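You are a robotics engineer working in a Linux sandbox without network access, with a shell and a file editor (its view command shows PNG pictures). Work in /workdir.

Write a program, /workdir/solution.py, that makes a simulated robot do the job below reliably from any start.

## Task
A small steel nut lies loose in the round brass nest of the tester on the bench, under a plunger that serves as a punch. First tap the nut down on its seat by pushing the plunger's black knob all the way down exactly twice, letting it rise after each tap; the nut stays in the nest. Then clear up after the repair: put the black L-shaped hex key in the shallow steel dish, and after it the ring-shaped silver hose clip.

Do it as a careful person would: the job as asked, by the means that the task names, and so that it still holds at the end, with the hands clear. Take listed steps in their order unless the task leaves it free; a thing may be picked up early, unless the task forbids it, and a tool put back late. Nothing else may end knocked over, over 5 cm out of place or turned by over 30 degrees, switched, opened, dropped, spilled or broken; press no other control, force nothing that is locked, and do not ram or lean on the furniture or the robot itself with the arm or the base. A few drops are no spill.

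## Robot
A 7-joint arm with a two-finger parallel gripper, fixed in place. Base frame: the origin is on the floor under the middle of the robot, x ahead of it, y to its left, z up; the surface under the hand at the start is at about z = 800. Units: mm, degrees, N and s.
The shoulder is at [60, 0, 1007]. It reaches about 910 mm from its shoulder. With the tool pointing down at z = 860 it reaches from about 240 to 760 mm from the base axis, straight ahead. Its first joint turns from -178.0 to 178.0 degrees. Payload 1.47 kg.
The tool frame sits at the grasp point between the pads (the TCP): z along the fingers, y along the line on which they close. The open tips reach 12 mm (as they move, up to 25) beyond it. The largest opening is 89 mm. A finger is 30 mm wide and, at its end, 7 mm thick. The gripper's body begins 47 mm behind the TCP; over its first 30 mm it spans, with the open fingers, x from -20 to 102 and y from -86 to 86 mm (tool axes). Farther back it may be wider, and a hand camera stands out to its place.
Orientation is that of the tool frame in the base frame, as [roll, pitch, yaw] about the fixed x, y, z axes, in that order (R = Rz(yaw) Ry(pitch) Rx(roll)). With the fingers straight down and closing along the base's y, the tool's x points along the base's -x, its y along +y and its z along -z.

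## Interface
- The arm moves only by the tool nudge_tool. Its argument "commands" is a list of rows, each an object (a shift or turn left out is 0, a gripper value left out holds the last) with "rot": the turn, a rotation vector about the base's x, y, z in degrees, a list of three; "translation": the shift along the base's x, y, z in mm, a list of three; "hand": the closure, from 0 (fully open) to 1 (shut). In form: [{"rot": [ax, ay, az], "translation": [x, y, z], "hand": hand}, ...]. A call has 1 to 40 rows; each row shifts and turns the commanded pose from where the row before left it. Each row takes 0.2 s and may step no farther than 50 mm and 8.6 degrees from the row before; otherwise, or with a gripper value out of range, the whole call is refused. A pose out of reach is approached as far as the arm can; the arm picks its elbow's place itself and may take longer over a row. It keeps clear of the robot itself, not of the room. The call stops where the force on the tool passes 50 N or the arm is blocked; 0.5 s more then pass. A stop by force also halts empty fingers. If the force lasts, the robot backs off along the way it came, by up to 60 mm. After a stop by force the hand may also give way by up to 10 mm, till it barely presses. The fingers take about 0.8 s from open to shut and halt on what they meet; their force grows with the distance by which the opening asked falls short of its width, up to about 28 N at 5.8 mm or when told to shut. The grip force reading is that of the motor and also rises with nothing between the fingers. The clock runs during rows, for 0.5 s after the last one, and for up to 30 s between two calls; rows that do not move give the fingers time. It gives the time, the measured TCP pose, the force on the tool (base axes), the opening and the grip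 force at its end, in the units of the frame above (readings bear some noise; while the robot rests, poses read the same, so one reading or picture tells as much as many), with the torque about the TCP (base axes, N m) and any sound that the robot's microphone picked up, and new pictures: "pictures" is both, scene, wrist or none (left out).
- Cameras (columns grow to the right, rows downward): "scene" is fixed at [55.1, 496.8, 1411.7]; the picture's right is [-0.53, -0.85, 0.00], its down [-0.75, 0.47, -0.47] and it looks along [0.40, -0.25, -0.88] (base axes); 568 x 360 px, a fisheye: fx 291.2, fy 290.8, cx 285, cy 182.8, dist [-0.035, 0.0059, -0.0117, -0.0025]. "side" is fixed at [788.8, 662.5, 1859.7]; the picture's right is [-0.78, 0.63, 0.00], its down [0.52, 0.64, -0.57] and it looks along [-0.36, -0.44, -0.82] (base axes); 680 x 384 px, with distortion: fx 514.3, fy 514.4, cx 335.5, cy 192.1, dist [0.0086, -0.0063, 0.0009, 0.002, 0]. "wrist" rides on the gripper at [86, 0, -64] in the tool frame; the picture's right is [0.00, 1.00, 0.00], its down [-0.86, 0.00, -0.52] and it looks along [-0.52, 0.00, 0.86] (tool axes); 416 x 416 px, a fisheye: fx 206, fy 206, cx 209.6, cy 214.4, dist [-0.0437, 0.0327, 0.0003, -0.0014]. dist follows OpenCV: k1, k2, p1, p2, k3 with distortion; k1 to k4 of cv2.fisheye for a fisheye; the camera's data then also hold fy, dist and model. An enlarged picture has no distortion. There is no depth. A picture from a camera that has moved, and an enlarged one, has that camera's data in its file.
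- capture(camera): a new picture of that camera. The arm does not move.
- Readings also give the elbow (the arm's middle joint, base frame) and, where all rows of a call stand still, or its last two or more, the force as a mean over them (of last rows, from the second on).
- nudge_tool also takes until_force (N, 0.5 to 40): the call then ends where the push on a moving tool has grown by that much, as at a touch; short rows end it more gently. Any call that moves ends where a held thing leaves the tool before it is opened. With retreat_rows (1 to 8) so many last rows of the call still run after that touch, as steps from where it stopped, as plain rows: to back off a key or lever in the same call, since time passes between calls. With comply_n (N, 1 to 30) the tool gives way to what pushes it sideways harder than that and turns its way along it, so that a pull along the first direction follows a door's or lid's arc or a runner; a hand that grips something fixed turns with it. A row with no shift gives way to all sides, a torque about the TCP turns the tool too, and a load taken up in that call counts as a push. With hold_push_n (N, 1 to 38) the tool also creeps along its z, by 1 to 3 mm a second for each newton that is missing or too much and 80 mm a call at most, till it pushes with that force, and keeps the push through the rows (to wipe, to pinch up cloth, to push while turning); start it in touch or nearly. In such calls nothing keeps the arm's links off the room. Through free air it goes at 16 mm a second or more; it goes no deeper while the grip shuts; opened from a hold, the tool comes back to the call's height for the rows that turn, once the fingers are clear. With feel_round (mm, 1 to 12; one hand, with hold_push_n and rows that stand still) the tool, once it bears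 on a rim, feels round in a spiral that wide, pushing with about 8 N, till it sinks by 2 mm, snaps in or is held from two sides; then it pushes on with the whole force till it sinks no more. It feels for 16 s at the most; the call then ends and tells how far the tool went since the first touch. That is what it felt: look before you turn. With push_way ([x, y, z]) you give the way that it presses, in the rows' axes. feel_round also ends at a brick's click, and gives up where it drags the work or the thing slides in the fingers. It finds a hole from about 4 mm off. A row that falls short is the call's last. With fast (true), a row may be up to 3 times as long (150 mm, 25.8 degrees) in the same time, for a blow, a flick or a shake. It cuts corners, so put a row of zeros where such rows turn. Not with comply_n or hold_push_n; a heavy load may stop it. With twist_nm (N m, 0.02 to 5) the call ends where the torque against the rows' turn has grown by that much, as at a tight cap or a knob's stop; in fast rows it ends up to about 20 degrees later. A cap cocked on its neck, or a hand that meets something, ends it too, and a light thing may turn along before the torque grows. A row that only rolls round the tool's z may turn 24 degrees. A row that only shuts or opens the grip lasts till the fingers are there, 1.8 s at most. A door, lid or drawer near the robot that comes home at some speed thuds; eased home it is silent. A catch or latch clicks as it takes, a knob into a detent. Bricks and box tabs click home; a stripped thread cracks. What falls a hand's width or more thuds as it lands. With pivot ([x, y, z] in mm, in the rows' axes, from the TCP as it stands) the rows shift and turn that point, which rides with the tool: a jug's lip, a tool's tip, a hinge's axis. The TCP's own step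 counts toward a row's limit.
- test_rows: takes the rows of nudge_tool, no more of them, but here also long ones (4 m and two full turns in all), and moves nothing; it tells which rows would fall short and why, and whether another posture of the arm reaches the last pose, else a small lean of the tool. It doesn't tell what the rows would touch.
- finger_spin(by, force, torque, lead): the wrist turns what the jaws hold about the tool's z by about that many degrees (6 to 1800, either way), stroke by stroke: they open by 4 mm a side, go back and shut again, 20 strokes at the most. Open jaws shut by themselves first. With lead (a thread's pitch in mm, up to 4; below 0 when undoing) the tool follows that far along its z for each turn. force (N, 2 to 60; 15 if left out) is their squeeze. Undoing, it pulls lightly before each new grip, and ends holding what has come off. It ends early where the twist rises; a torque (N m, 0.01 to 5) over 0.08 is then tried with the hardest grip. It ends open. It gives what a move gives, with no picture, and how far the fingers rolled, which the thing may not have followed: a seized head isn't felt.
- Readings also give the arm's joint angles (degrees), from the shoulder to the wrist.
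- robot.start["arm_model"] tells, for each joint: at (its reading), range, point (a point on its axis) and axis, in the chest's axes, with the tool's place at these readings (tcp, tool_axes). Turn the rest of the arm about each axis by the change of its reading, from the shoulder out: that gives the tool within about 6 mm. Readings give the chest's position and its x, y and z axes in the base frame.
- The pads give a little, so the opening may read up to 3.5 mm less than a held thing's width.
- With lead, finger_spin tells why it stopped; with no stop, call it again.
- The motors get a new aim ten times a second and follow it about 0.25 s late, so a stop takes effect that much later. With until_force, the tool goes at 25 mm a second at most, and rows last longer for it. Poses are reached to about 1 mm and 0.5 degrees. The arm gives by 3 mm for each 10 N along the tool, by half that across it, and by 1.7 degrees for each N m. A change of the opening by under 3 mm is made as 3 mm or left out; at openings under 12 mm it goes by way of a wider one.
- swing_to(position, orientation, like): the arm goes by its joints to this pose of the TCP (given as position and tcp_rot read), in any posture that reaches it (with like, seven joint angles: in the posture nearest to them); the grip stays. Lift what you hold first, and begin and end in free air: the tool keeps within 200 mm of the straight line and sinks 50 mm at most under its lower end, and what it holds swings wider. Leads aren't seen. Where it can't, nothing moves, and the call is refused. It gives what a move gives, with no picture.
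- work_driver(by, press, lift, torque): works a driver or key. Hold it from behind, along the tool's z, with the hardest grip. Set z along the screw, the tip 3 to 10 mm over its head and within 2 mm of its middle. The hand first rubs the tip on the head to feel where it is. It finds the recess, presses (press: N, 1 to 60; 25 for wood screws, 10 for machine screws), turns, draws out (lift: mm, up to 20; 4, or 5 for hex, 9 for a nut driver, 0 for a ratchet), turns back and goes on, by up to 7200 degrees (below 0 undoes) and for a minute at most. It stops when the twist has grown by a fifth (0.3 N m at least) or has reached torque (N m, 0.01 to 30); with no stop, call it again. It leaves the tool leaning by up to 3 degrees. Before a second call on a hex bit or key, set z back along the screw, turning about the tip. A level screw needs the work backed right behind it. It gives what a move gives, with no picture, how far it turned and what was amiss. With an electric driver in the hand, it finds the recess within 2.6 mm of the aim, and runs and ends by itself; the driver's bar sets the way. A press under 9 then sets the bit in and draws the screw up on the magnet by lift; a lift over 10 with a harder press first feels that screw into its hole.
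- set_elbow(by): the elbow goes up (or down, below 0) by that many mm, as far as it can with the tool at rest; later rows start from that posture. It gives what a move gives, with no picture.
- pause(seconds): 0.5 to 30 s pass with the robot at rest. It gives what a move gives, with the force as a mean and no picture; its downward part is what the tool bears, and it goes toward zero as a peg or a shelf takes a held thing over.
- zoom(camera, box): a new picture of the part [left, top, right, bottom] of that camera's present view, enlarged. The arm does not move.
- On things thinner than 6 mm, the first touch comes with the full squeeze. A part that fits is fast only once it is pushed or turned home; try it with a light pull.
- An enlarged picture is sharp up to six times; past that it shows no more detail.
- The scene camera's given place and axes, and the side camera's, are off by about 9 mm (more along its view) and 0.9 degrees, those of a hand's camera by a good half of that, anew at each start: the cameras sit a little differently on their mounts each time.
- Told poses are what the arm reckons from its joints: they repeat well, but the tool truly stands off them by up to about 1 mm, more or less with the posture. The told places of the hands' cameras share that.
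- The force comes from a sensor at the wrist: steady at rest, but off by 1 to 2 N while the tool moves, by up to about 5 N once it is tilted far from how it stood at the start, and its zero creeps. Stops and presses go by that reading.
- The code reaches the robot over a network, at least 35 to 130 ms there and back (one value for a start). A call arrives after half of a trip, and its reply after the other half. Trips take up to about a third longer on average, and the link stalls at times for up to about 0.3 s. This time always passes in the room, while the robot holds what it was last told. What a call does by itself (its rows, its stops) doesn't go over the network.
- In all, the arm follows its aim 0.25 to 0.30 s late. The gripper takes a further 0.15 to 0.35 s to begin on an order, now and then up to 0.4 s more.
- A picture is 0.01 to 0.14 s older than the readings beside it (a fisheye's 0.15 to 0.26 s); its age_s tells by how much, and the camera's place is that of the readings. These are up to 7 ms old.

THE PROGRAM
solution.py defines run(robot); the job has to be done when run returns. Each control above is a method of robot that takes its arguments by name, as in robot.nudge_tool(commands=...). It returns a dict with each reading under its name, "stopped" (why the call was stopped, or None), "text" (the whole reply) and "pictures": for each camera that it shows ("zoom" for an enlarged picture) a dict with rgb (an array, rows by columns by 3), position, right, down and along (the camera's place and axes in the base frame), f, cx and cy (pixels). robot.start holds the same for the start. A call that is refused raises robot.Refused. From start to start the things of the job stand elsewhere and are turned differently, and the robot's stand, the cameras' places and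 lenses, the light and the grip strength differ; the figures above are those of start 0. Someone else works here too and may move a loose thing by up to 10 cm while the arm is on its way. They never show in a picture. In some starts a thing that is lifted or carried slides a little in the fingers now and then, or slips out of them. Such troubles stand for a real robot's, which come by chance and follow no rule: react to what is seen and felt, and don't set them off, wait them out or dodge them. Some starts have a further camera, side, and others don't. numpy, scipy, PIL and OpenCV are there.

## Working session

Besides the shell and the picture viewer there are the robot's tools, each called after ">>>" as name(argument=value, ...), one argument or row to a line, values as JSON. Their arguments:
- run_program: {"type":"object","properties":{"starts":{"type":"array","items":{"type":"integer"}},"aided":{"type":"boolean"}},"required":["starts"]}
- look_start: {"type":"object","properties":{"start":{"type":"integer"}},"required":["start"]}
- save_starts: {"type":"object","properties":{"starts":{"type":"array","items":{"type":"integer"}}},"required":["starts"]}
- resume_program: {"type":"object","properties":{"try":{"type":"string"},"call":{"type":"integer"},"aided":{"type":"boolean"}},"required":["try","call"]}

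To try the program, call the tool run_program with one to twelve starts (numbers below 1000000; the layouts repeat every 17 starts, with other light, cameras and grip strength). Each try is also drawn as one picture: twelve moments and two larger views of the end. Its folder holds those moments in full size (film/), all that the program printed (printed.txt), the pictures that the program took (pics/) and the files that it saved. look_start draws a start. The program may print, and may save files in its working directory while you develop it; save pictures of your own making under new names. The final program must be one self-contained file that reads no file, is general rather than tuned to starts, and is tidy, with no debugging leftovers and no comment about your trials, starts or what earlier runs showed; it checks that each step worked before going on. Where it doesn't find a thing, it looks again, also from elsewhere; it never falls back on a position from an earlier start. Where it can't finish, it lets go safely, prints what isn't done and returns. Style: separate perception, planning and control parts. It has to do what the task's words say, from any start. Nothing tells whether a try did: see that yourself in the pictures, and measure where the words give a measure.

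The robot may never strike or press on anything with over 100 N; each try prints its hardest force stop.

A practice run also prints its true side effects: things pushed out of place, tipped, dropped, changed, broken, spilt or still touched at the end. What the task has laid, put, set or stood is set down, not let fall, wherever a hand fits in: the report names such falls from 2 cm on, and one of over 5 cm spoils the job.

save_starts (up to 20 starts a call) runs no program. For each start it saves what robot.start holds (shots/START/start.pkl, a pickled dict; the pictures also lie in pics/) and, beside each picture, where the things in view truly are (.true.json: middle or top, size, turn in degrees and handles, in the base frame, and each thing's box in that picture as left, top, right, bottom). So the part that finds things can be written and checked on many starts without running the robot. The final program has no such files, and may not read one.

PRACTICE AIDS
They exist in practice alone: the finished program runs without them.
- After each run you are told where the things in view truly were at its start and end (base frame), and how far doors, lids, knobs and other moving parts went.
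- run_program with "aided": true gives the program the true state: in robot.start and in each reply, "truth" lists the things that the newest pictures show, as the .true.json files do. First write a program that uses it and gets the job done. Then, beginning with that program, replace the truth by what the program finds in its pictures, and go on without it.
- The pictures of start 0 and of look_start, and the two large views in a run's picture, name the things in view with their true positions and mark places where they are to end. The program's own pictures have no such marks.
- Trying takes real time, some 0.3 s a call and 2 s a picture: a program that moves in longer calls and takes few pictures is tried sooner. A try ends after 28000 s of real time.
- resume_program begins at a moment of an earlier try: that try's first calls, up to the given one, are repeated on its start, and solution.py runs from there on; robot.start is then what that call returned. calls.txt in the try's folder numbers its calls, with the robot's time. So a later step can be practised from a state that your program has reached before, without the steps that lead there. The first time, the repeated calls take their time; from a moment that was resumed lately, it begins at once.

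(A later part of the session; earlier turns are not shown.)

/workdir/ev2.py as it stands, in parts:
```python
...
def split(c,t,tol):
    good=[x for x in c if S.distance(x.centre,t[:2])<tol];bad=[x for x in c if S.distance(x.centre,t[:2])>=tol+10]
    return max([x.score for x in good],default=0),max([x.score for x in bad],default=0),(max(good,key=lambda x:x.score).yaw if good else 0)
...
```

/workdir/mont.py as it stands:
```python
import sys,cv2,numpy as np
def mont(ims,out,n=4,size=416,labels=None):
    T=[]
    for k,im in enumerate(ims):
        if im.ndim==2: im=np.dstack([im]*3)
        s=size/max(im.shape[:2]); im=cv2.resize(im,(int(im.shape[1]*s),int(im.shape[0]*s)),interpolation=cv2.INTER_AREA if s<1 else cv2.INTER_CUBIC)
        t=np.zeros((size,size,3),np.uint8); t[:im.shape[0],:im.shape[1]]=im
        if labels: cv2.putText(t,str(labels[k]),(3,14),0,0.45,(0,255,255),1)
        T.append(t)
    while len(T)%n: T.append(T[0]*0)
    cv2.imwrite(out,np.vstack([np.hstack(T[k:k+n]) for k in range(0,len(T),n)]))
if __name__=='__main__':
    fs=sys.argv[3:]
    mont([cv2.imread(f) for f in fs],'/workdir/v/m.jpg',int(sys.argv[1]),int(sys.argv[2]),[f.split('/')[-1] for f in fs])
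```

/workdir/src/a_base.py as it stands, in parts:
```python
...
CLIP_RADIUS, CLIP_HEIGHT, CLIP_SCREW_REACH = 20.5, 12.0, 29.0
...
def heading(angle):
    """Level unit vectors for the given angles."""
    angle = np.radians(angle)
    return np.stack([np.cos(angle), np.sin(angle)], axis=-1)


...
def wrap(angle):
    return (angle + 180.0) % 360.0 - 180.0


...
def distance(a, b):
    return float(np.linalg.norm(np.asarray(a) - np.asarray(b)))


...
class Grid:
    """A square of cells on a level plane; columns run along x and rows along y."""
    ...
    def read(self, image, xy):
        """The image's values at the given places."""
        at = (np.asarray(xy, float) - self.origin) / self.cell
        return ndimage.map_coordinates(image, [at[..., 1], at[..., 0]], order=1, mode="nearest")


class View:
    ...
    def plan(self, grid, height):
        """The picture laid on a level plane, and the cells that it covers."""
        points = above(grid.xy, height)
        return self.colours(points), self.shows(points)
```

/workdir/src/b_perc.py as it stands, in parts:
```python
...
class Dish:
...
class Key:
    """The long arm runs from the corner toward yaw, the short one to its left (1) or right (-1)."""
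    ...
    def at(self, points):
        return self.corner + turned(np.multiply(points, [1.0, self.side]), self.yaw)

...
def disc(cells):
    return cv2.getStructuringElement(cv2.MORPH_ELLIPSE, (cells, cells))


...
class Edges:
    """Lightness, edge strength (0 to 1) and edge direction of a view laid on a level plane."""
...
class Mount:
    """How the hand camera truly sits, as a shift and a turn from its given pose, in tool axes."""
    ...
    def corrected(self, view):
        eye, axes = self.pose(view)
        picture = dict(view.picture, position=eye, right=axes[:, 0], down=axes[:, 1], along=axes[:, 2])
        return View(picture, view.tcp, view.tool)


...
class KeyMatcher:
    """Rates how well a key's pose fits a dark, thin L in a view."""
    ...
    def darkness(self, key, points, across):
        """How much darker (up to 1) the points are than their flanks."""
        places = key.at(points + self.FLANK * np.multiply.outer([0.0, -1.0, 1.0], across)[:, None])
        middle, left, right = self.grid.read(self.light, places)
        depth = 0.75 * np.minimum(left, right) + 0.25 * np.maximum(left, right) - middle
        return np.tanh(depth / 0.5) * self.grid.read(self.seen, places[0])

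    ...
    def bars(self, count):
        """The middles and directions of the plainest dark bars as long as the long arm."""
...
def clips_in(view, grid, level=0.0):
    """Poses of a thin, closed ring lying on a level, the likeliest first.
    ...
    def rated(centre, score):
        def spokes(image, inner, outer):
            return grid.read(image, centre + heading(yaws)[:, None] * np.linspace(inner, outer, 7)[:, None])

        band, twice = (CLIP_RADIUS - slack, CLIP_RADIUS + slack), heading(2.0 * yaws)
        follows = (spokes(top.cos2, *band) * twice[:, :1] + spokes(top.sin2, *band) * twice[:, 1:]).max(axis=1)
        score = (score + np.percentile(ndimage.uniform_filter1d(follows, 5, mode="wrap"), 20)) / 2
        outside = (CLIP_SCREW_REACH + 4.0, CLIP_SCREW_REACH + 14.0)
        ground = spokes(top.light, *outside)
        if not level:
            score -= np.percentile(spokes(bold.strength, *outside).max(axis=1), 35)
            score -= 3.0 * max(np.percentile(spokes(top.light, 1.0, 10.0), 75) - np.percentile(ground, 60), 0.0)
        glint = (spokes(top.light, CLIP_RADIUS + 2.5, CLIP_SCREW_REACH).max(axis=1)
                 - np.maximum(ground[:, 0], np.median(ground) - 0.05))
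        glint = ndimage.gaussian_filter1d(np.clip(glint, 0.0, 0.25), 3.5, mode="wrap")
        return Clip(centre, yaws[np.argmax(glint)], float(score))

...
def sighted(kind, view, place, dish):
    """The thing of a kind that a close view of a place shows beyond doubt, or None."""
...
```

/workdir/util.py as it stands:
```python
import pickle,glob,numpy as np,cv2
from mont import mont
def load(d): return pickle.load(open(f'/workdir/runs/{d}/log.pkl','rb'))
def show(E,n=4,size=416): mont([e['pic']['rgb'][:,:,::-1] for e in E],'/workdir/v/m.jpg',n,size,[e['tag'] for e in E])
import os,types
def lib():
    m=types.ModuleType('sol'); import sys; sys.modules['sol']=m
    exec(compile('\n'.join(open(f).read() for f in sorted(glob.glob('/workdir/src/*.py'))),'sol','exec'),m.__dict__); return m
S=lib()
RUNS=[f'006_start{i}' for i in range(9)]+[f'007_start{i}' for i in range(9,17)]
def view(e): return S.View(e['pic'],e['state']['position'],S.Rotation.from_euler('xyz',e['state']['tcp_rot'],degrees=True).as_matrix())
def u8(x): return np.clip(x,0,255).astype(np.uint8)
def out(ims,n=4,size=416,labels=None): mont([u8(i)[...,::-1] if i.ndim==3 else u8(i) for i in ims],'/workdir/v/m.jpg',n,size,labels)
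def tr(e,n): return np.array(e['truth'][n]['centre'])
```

View /workdir/v/m.jpg

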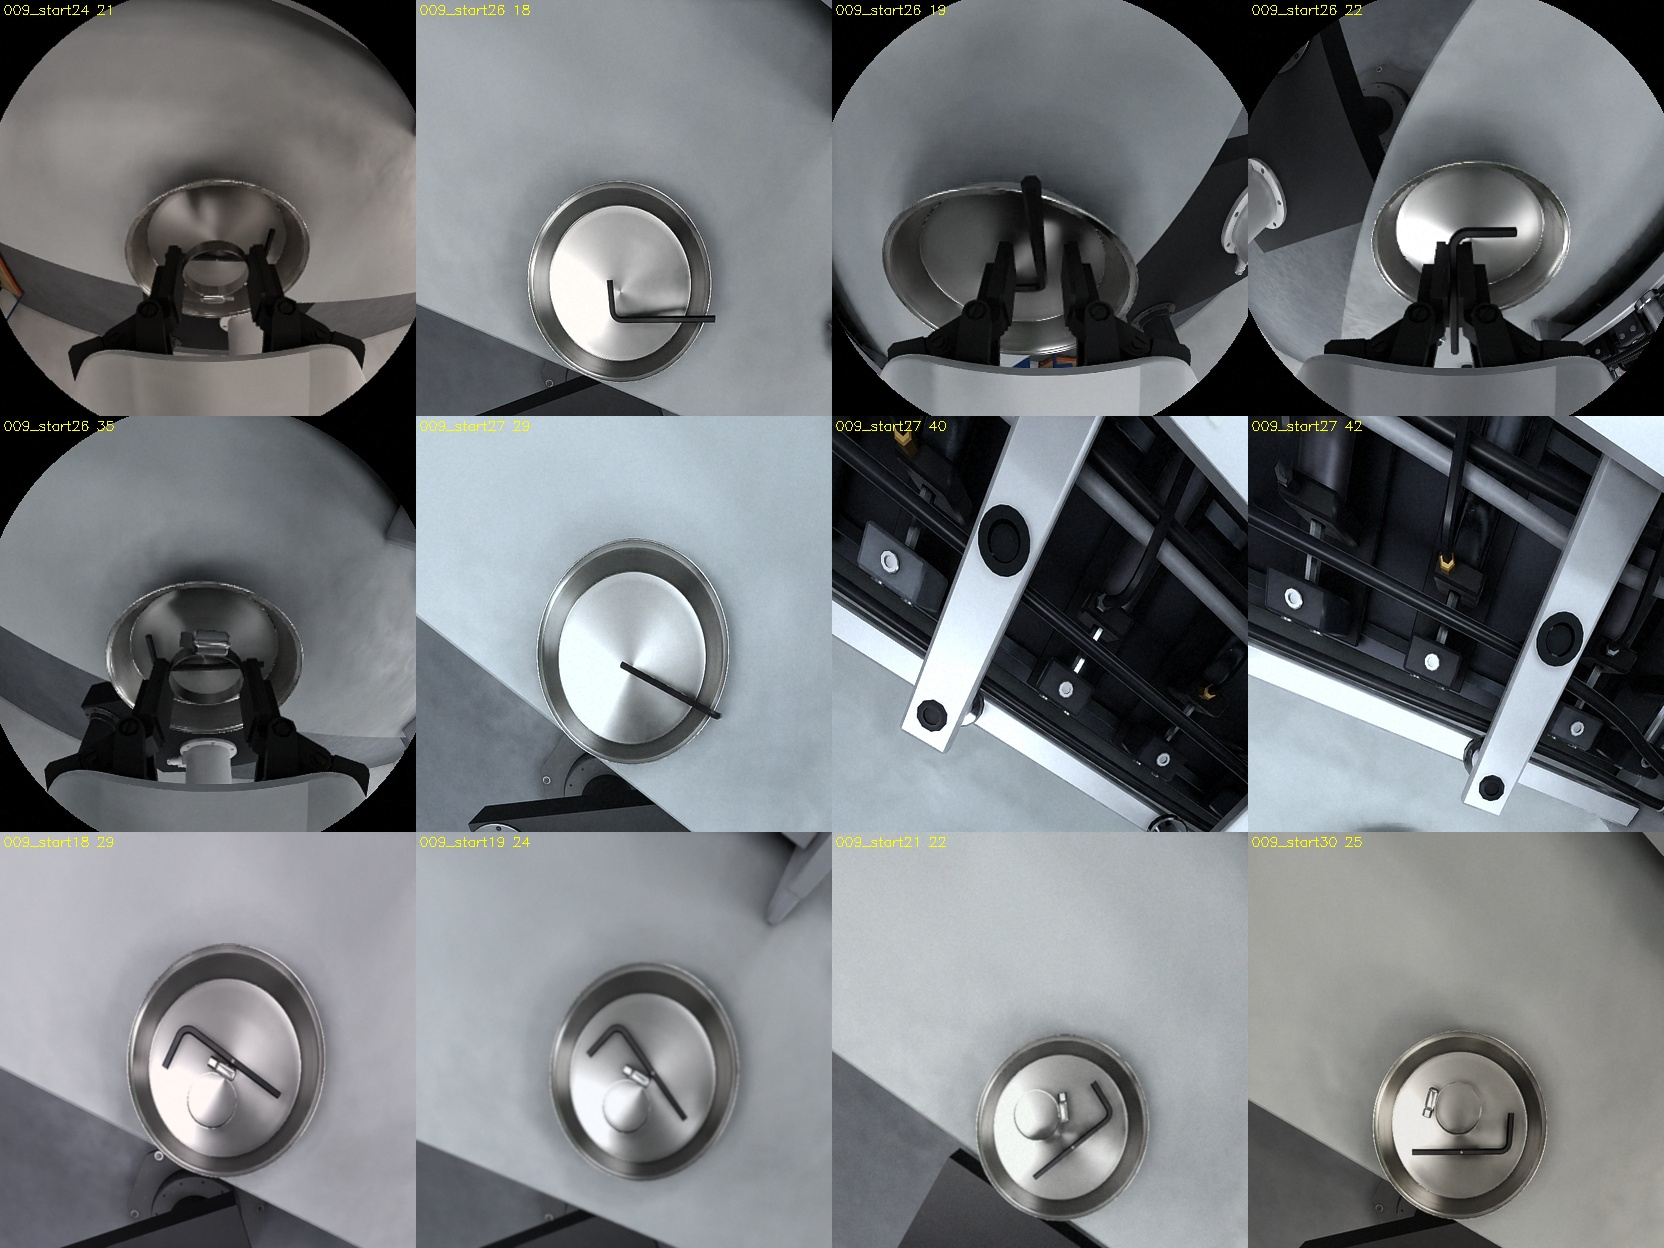

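```bash
cd /workdir && cat >> util.py <<'E'
import re
def arr(s): return np.array([float(x) for x in s.split()])
def sightings(run):
    """yields (pic index, kind name, view, place, dish, result text) from a traced run"""
    L=load(run);m=S.Mount();dish=None
    for l in open(f'/workdir/runs/{run}/trace.txt'):
        r=l.split('->')[-1].strip();p=re.match(r'\d+ \w+ pic (\d+)',l)
        if p: pic=int(p[1])
        elif l.startswith('* fit_mount'): m=S.Mount(*map(arr,re.findall(r'\[([-\d. ]+)\]',r)[:2]))
        elif l.startswith('* sighted'):
            k=l.split()[2];place=arr(re.search(r'\[([-\d. ]+)\]',l)[1])
            if k=='Dish' and r!='None': dish=S.Dish(arr(re.search(r'\[([-\d. ]+)\]',r)[1]),1)
            if 'zoom' in L[pic]['tag']: yield pic,k,m.corrected(view(L[pic])),place,dish,r
def traced(pat='0*'): return sorted(d.split('/')[-2] for d in glob.glob(f'/workdir/runs/{pat}/trace.txt'))
E
cat > ev6.py <<'E'
from util import *
from multiprocessing import Pool
def f(r):
    o=[];done=set()
    for pic,k,v,place,dish,res in sightings(r):
        if pic in done: continue
        done.add(pic)
        g=S.Grid(place,140,0.7);lv=14*(S.distance(place,dish.centre)<60)
        M=S.KeyMatcher(v,g,lv+3);white=np.percentile(M.light[M.seen>0],75);P=[]
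        for mid,d in M.bars(8):
            best=None
            for sl in range(-15,16,3):
              for dy in (-2,0,2):
                key=S.Key(mid-(46+sl)*S.heading(d+dy),d+dy,1)
                la=M.darkness(key,M.LONG,[0,1.]).mean();be=np.maximum(M.darkness(key,M.BEYOND,[0,1.]),0).mean()
                if best is None or la-.5*be>best[0]: best=(la-.5*be,key)
            key=best[1];fl=np.median(np.minimum(*[g.read(M.light,key.at(M.LONG+[0,s])) for s in(-6,6)]))-white
            if best[0]>0.5 and all(S.distance(mid,p)>30 for p in P): o.append((round(best[0],2),round(float(fl),2),r[4:],pic,len(P),round(S.distance(mid,dish.centre))));P.append(mid)
    return o
with Pool(4) as p: O=sorted(sum(p.map(f,traced()),[]))
print(len(O))
for o in O:
    if o[0]<0.84 or o[1]<-0.3: print(*o)
E
python3 ev6.py; nproc; grep -h -m1 "sighted Clip" runs/009*/trace.txt | sed 's/.*->//'
```

```text
164
0.5 -0.39 start29 15 0 170
0.51 -1.59 start27 41 2 422
0.51 -1.24 start19 24 1 165
0.51 -1.13 start17 22 1 101
0.52 -1.06 start30 26 1 85
0.53 -1.27 start19 20 1 370
0.53 -1.24 start22 15 1 117
0.53 -1.12 start27 40 3 307
0.53 -1.03 start26 20 0 148
0.53 -0.51 start19 22 1 65
0.54 -1.36 start27 40 1 401
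0.54 -0.93 start27 44 1 252
0.55 -1.36 start27 31 0 246
0.56 -1.5 start27 41 5 468
0.56 -1.2 start22 22 2 117
0.56 -0.85 start26 37 1 181
0.57 -1.24 start27 44 0 234
0.57 -1.2 start22 26 2 117
0.57 -0.24 start27 43 0 426
0.58 -1.12 start26 30 1 127
0.58 -0.83 start26 52 1 163
0.59 -1.24 start27 31 1 260
0.59 -1.11 start27 51 1 111
0.59 -1.09 start26 25 1 125
0.59 -1.02 start27 41 0 351
0.59 -0.83 start26 24 0 160
0.59 -0.83 start26 42 1 152
0.59 -0.39 start22 23 0 412
0.6 -1.68 start27 40 2 348
0.6 -1.18 start22 25 2 116
0.61 -1.18 start19 20 0 332
0.61 -1.16 start27 40 5 331
0.62 -1.58 start27 40 0 391
0.62 -1.19 start27 40 4 247
0.62 -0.86 start26 29 1 126
0.62 -0.85 start26 42 2 125
0.63 -1.74 start27 42 4 329
0.63 -1.39 start27 42 2 273
0.63 -0.85 start26 47 1 125
0.63 -0.84 start26 29 0 151
0.63 -0.41 start30 23 0 524
0.64 -1.8 start27 15 0 110
0.65 -1.11 start27 42 3 245
0.65 -0.41 start24 77 0 10
0.65 -0.25 start24 47 0 10
0.66 -0.33 start24 67 0 10
0.66 -0.3 start24 32 0 10
0.66 -0.22 start24 72 0 10
0.66 -0.22 start24 82 0 10
0.66 -0.2 start24 42 0 10
0.67 -0.99 start27 41 1 386
0.67 -0.39 start24 37 0 10
0.67 -0.33 start24 22 0 11
0.67 -0.27 start24 52 0 10
0.67 -0.27 start24 62 0 10
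0.67 -0.26 start24 57 0 10
0.68 -1.51 start22 25 0 144
0.68 -0.22 start24 27 0 10
0.69 -1.51 start22 26 0 154
0.7 -1.82 start27 41 3 470
0.71 -0.47 start26 29 2 42
0.71 0.13 start24 68 0 11
0.72 -1.07 start24 87 0 100
0.72 -0.42 start23 23 0 13
0.72 0.12 start24 38 0 11
0.72 0.14 start24 78 0 11
0.72 0.14 start24 83 0 11
0.73 -1.68 start27 41 4 289
0.73 -1.53 start22 15 0 141
0.73 -1.48 start22 22 0 143
0.73 0.14 start24 23 0 13
0.73 0.14 start24 33 0 11
0.73 0.14 start24 63 0 11
0.73 0.15 start24 73 0 11
0.73 0.16 start24 48 0 11
0.73 0.16 start24 53 0 11
0.73 0.17 start24 43 0 11
0.73 0.19 start24 28 0 11
0.74 -0.47 start26 24 1 47
0.74 0.18 start24 58 0 11
0.75 0.12 start20 22 0 16
0.76 -0.46 start21 19 0 14
0.76 -0.35 start24 88 0 12
0.78 -0.28 start23 22 0 13
0.79 -1.38 start27 42 0 378
0.79 -0.72 start26 28 0 45
0.79 -0.54 start27 42 1 250
0.79 0.11 start20 26 0 19
0.8 -0.29 start17 22 0 16
0.8 0.31 start24 19 0 10
0.81 -0.06 start19 26 0 13
0.81 -0.04 start19 22 0 20
0.81 0.04 start20 25 0 20
0.82 -0.64 start26 23 0 46
0.82 -0.44 start26 20 1 45
0.82 -0.28 start30 26 0 16
0.82 -0.21 start19 27 0 14
0.83 -0.42 start21 22 0 14
0.83 -0.16 start19 24 0 14
0.83 -0.13 start18 32 0 15
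0.83 -0.12 start22 18 0 186
0.83 -0.1 start23 19 0 14
0.86 -0.4 start21 23 0 14
0.87 -0.31 start29 23 0 17
0.88 -0.59 start26 18 0 47
0.88 -0.33 start30 25 0 15
0.89 -0.57 start27 51 0 38
0.91 -0.47 start29 22 0 15
0.93 -0.39 start26 25 0 43
0.94 -0.38 start26 30 0 42
2
 Clip([559.8  89.6],15.00,0.82)
 Clip([431.6 -31.8],140.00,0.68)
 Clip([ 298.6 -147.5],260.00,0.70)
 Clip([437.9  -0.4],180.00,0.76)
 Clip([229.3 -97.3],115.00,0.87)
 Clip([377.3 192.4],120.00,0.80)
 Clip([438.  246.6],275.00,0.73)
 Clip([538.  100.4],135.00,0.84)
```

```bash
cd /workdir && python3 - <<'E'
def sub(f,*pairs):
    s=open(f).read()
    for a,b in pairs:
        assert a in s,a
        s=s.replace(a,b)
    open(f,'w').write(s)
open('ed.py','w').write('''def sub(f,*pairs):
    s=open(f).read()
    for a,b in pairs:
        assert a in s,a
        s=s.replace(a,b)
    open(f,'w').write(s)
def between(f,a,b,new):
    s=open(f).read();i=s.index(a);j=s.index(b,i) if b else len(s)
    open(f,'w').write(s[:i]+new+s[j:])
''')
sub('src/b_perc.py',('''        glint = (spokes(top.light, CLIP_RADIUS + 2.5, CLIP_SCREW_REACH).max(axis=1)
                 - np.maximum(ground[:, 0], np.median(ground) - 0.05))
        glint = ndimage.gaussian_filter1d(np.clip(glint, 0.0, 0.25), 3.5, mode="wrap")
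''','''        shades = spokes(top.light, CLIP_RADIUS + 1.0, CLIP_SCREW_REACH + 4.0, 18)
        hollows = np.maximum(np.minimum.accumulate(shades, 1), np.minimum.accumulate(shades[:, ::-1], 1)[:, ::-1])
        glint = ndimage.gaussian_filter1d(np.minimum((shades - hollows).max(axis=1), 0.2), 3.5, mode="wrap")
'''),("def spokes(image, inner, outer):","def spokes(image, inner, outer, count=7):"),("np.linspace(inner, outer, 7)","np.linspace(inner, outer, count)"))
E
cat > ev3.py <<'E'
from util import *
ims=[];lab=[]
def add(v,c,l):
    g=S.Grid(c.centre,42,0.4);im=u8(v.plan(g,12)[0]).copy()
    cv2.line(im,(105,105),tuple(int(x) for x in 105+35*S.heading(c.yaw)),(255,0,0),2);ims.append(im);lab.append(l+' %.2f'%c.score)
for r in traced():
    for pic,k,v,place,dish,res in sightings(r):
        if k=='Clip':
            add(v,S.sighted(S.Clip,v,place,dish),r[9:]);break
for r in RUNS:
    for e in load(r):
        if e['tag']=='hose clip first':
            v=view(e);add(v,S.clips_in(v,S.Grid(tr(e,'hose clip')[:2],100,0.7),0)[0],r[9:])
out(ims[:32],8,190,lab)
E
python3 ev3.py
```

```text
(no output)
```

View /workdir/v/m.jpg

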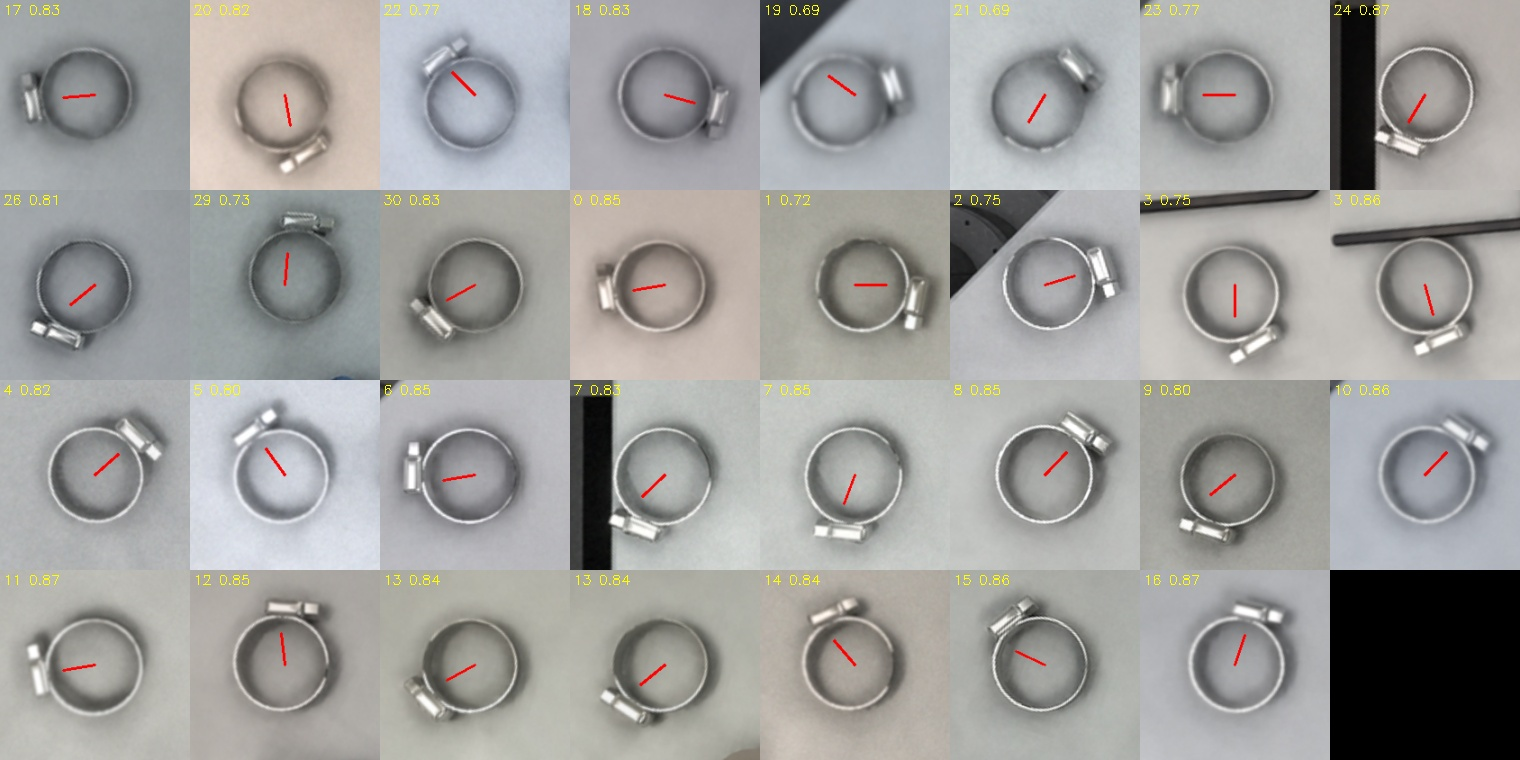

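```bash
cd /workdir && cat > ev7.py <<'E'
from util import *
from sol import *
import os
np.set_printoptions(precision=2,suppress=True,linewidth=220)
TY={17:170,20:59,22:233,18:13,19:-19,21:-46,23:182,24:110,26:112,29:-86,30:135}
D=[]
for r in traced('00[89]*'):
    for pic,k,v,place,dish,res in sightings(r):
        if k=='Clip': D.append((v,sighted(Clip,v,place,dish),TY[int(r[9:])]));break
for r in RUNS:
    for e in load(r):
        if e['tag']=='hose clip first':
            v=view(e);D.append((v,clips_in(v,Grid(tr(e,'hose clip')[:2],60,0.7),0)[0],e['truth']['hose clip']['yaw']-90))
yaws=np.arange(0,360,5.);R=[]
for v,c,ty in D:
    g=Grid(c.centre,60,0.7);top=Edges(v,g,12,0.012);bold=Edges(v,g,9,0.03)
    sp=lambda im,a,b,n=9: g.read(im,c.centre+heading(yaws)[:,None]*np.linspace(a,b,n)[:,None])
    L=bold.light;F=[]
    F.append(sp(bold.strength,24.5,29.5).mean(1)-0.7*sp(bold.strength,35,42).mean(1))
    th=cv2.morphologyEx(L,cv2.MORPH_TOPHAT,disc(15))
    F.append(np.minimum(sp(th,23.5,27.5).mean(1),0.2))
    F.append(np.minimum(sp(th,23.5,27.5).max(1),0.15))
    s=sp(L,23,27);F.append(np.minimum(s.max(1)-sp(L,27.5,32).min(1),0.3)-np.clip(np.median(sp(L,36,40))-sp(L,36,40).mean(1),0,0.5))
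    o=[]
    for f in F:
        f=ndimage.gaussian_filter1d(f,3.5,mode='wrap');o+=[wrap(yaws[f.argmax()]-ty),(f[np.abs(wrap(yaws-ty))>70].max()-np.median(f))/(f.max()-np.median(f))]
    R.append(o)
R=np.array(R)
for i in range(0,R.shape[1],2): print(np.sort(R[:,i]).round(),np.sort(R[:,i+1])[-4:])
E
python3 ev7.py
```

```text
[-174. -157.  -38.  -21.   -4.    0.    2.    3.    4.    6.    7.    8.   10.   10.   11.   13.   15.   15.   16.   17.   17.   18.   19.   21.   25.   31.   35.   39.   45.   81.  164.] [1. 1. 1. 1.]
[-131. -111.  -11.  -11.   -8.   -4.   -2.    1.    2.    2.    2.    3.    4.    5.    5.    5.    5.    6.    6.    8.   10.   12.   15.   15.   16.   18.   21.   21.   23.   25.  166.] [0.82 1.   1.   1.  ]
[-157. -131. -111.  -36.  -31.  -29.  -19.  -13.   -7.   -3.   -3.    0.    3.    4.    5.    5.    6.    6.    7.   10.   10.   11.   15.   17.   21.   21.   25.   38.   38.   41.   45.] [0.98 1.   1.   1.  ]
[-94. -42. -31. -23. -16.  -9.  -8.  -5.  -5.  -4.  -3.  -1.   2.   5.   5.   5.   6.   6.   8.   9.  10.  10.  12.  15.  16.  43.  43.  46.  48. 134. 156.] [0.8 1.  1.  1. ]
```

```bash
cd /workdir && cat >> ev7.py <<'E'
ims=[]
for i in (1,4,5,8):
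    v,c,ty=D[i];g=Grid(c.centre,60,0.7);bold=Edges(v,g,9,0.03)
    th=cv2.morphologyEx(bold.light,cv2.MORPH_TOPHAT,disc(15))
    P=c.centre+heading(yaws)[:,None]*np.linspace(0,50,72)[:,None]
    ims+=[v.plan(g,9)[0],bold.strength*255,th*600,g.read(th,P)*600]
    print(R[i],g.read(th,c.centre+heading(yaws)[:,None]*np.linspace(23.5,27.5,9)[:,None]).mean(1))
out(ims,8,220)
E
python3 ev7.py | tail -12
```

```text
[-174. -157.  -38.  -21.   -4.    0.    2.    3.    4.    6.    7.    8.   10.   10.   11.   13.   15.   15.   16.   17.   17.   18.   19.   21.   25.   31.   35.   39.   45.   81.  164.] [1. 1. 1. 1.]
[-131. -111.  -11.  -11.   -8.   -4.   -2.    1.    2.    2.    2.    3.    4.    5.    5.    5.    5.    6.    6.    8.   10.   12.   15.   15.   16.   18.   21.   21.   23.   25.  166.] [0.82 1.   1.   1.  ]
[-157. -131. -111.  -36.  -31.  -29.  -19.  -13.   -7.   -3.   -3.    0.    3.    4.    5.    5.    6.    6.    7.   10.   10.   11.   15.   17.   21.   21.   25.   38.   38.   41.   45.] [0.98 1.   1.   1.  ]
[-94. -42. -31. -23. -16.  -9.  -8.  -5.  -5.  -4.  -3.  -1.   2.   5.   5.   5.   6.   6.   8.   9.  10.  10.  12.  15.  16.  43.  43.  46.  48. 134. 156.] [0.8 1.  1.  1. ]
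[11.    0.67 16.    0.12 21.    0.27 16.    0.12] [0.   0.   0.   0.   0.   0.   0.   0.   0.   0.   0.09 0.19 0.15 0.18 0.15 0.12 0.11 0.12 0.16 0.18 0.12 0.07 0.01 0.   0.   0.01 0.01 0.   0.   0.01 0.03 0.03 0.02 0.   0.   0.   0.   0.   0.   0.   0.   0.   0.
 0.   0.   0.   0.   0.   0.   0.   0.   0.   0.   0.   0.   0.01 0.01 0.01 0.   0.01 0.01 0.   0.   0.   0.   0.   0.   0.   0.   0.   0.   0.  ]
[ 164.    1. -131.    1. -131.    1.  134.    1.] [0.   0.   0.   0.   0.   0.   0.   0.   0.   0.   0.   0.   0.   0.   0.   0.   0.   0.   0.   0.   0.01 0.03 0.04 0.02 0.02 0.04 0.02 0.03 0.03 0.01 0.01 0.01 0.01 0.01 0.03 0.   0.01 0.04 0.06 0.08 0.13 0.22 0.23
 0.21 0.14 0.08 0.05 0.06 0.05 0.04 0.03 0.01 0.   0.   0.   0.   0.   0.   0.   0.   0.   0.   0.01 0.01 0.   0.   0.   0.   0.   0.   0.   0.  ]
[-174.      1.    166.      1.     11.      0.52  156.      1.  ] [0.   0.   0.   0.   0.   0.   0.   0.   0.   0.   0.   0.   0.   0.   0.02 0.02 0.   0.02 0.06 0.   0.   0.01 0.03 0.   0.01 0.04 0.09 0.   0.   0.   0.   0.   0.   0.   0.   0.   0.   0.01 0.   0.   0.   0.   0.
 0.   0.   0.   0.   0.   0.   0.   0.   0.01 0.01 0.   0.   0.   0.   0.   0.   0.02 0.01 0.   0.01 0.01 0.02 0.03 0.04 0.02 0.03 0.01 0.   0.  ]
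[ 8.    0.83 18.    0.29 38.    0.75 48.    0.74] [0.   0.01 0.   0.01 0.   0.   0.01 0.   0.   0.   0.   0.   0.   0.   0.   0.   0.   0.   0.   0.   0.   0.25 0.32 0.36 0.4  0.39 0.35 0.32 0.16 0.08 0.16 0.18 0.13 0.06 0.05 0.05 0.05 0.07 0.06 0.04 0.   0.   0.01
 0.01 0.   0.   0.01 0.   0.   0.   0.   0.   0.   0.   0.   0.   0.   0.   0.   0.   0.   0.   0.01 0.   0.   0.01 0.01 0.01 0.01 0.   0.01 0.  ]
```

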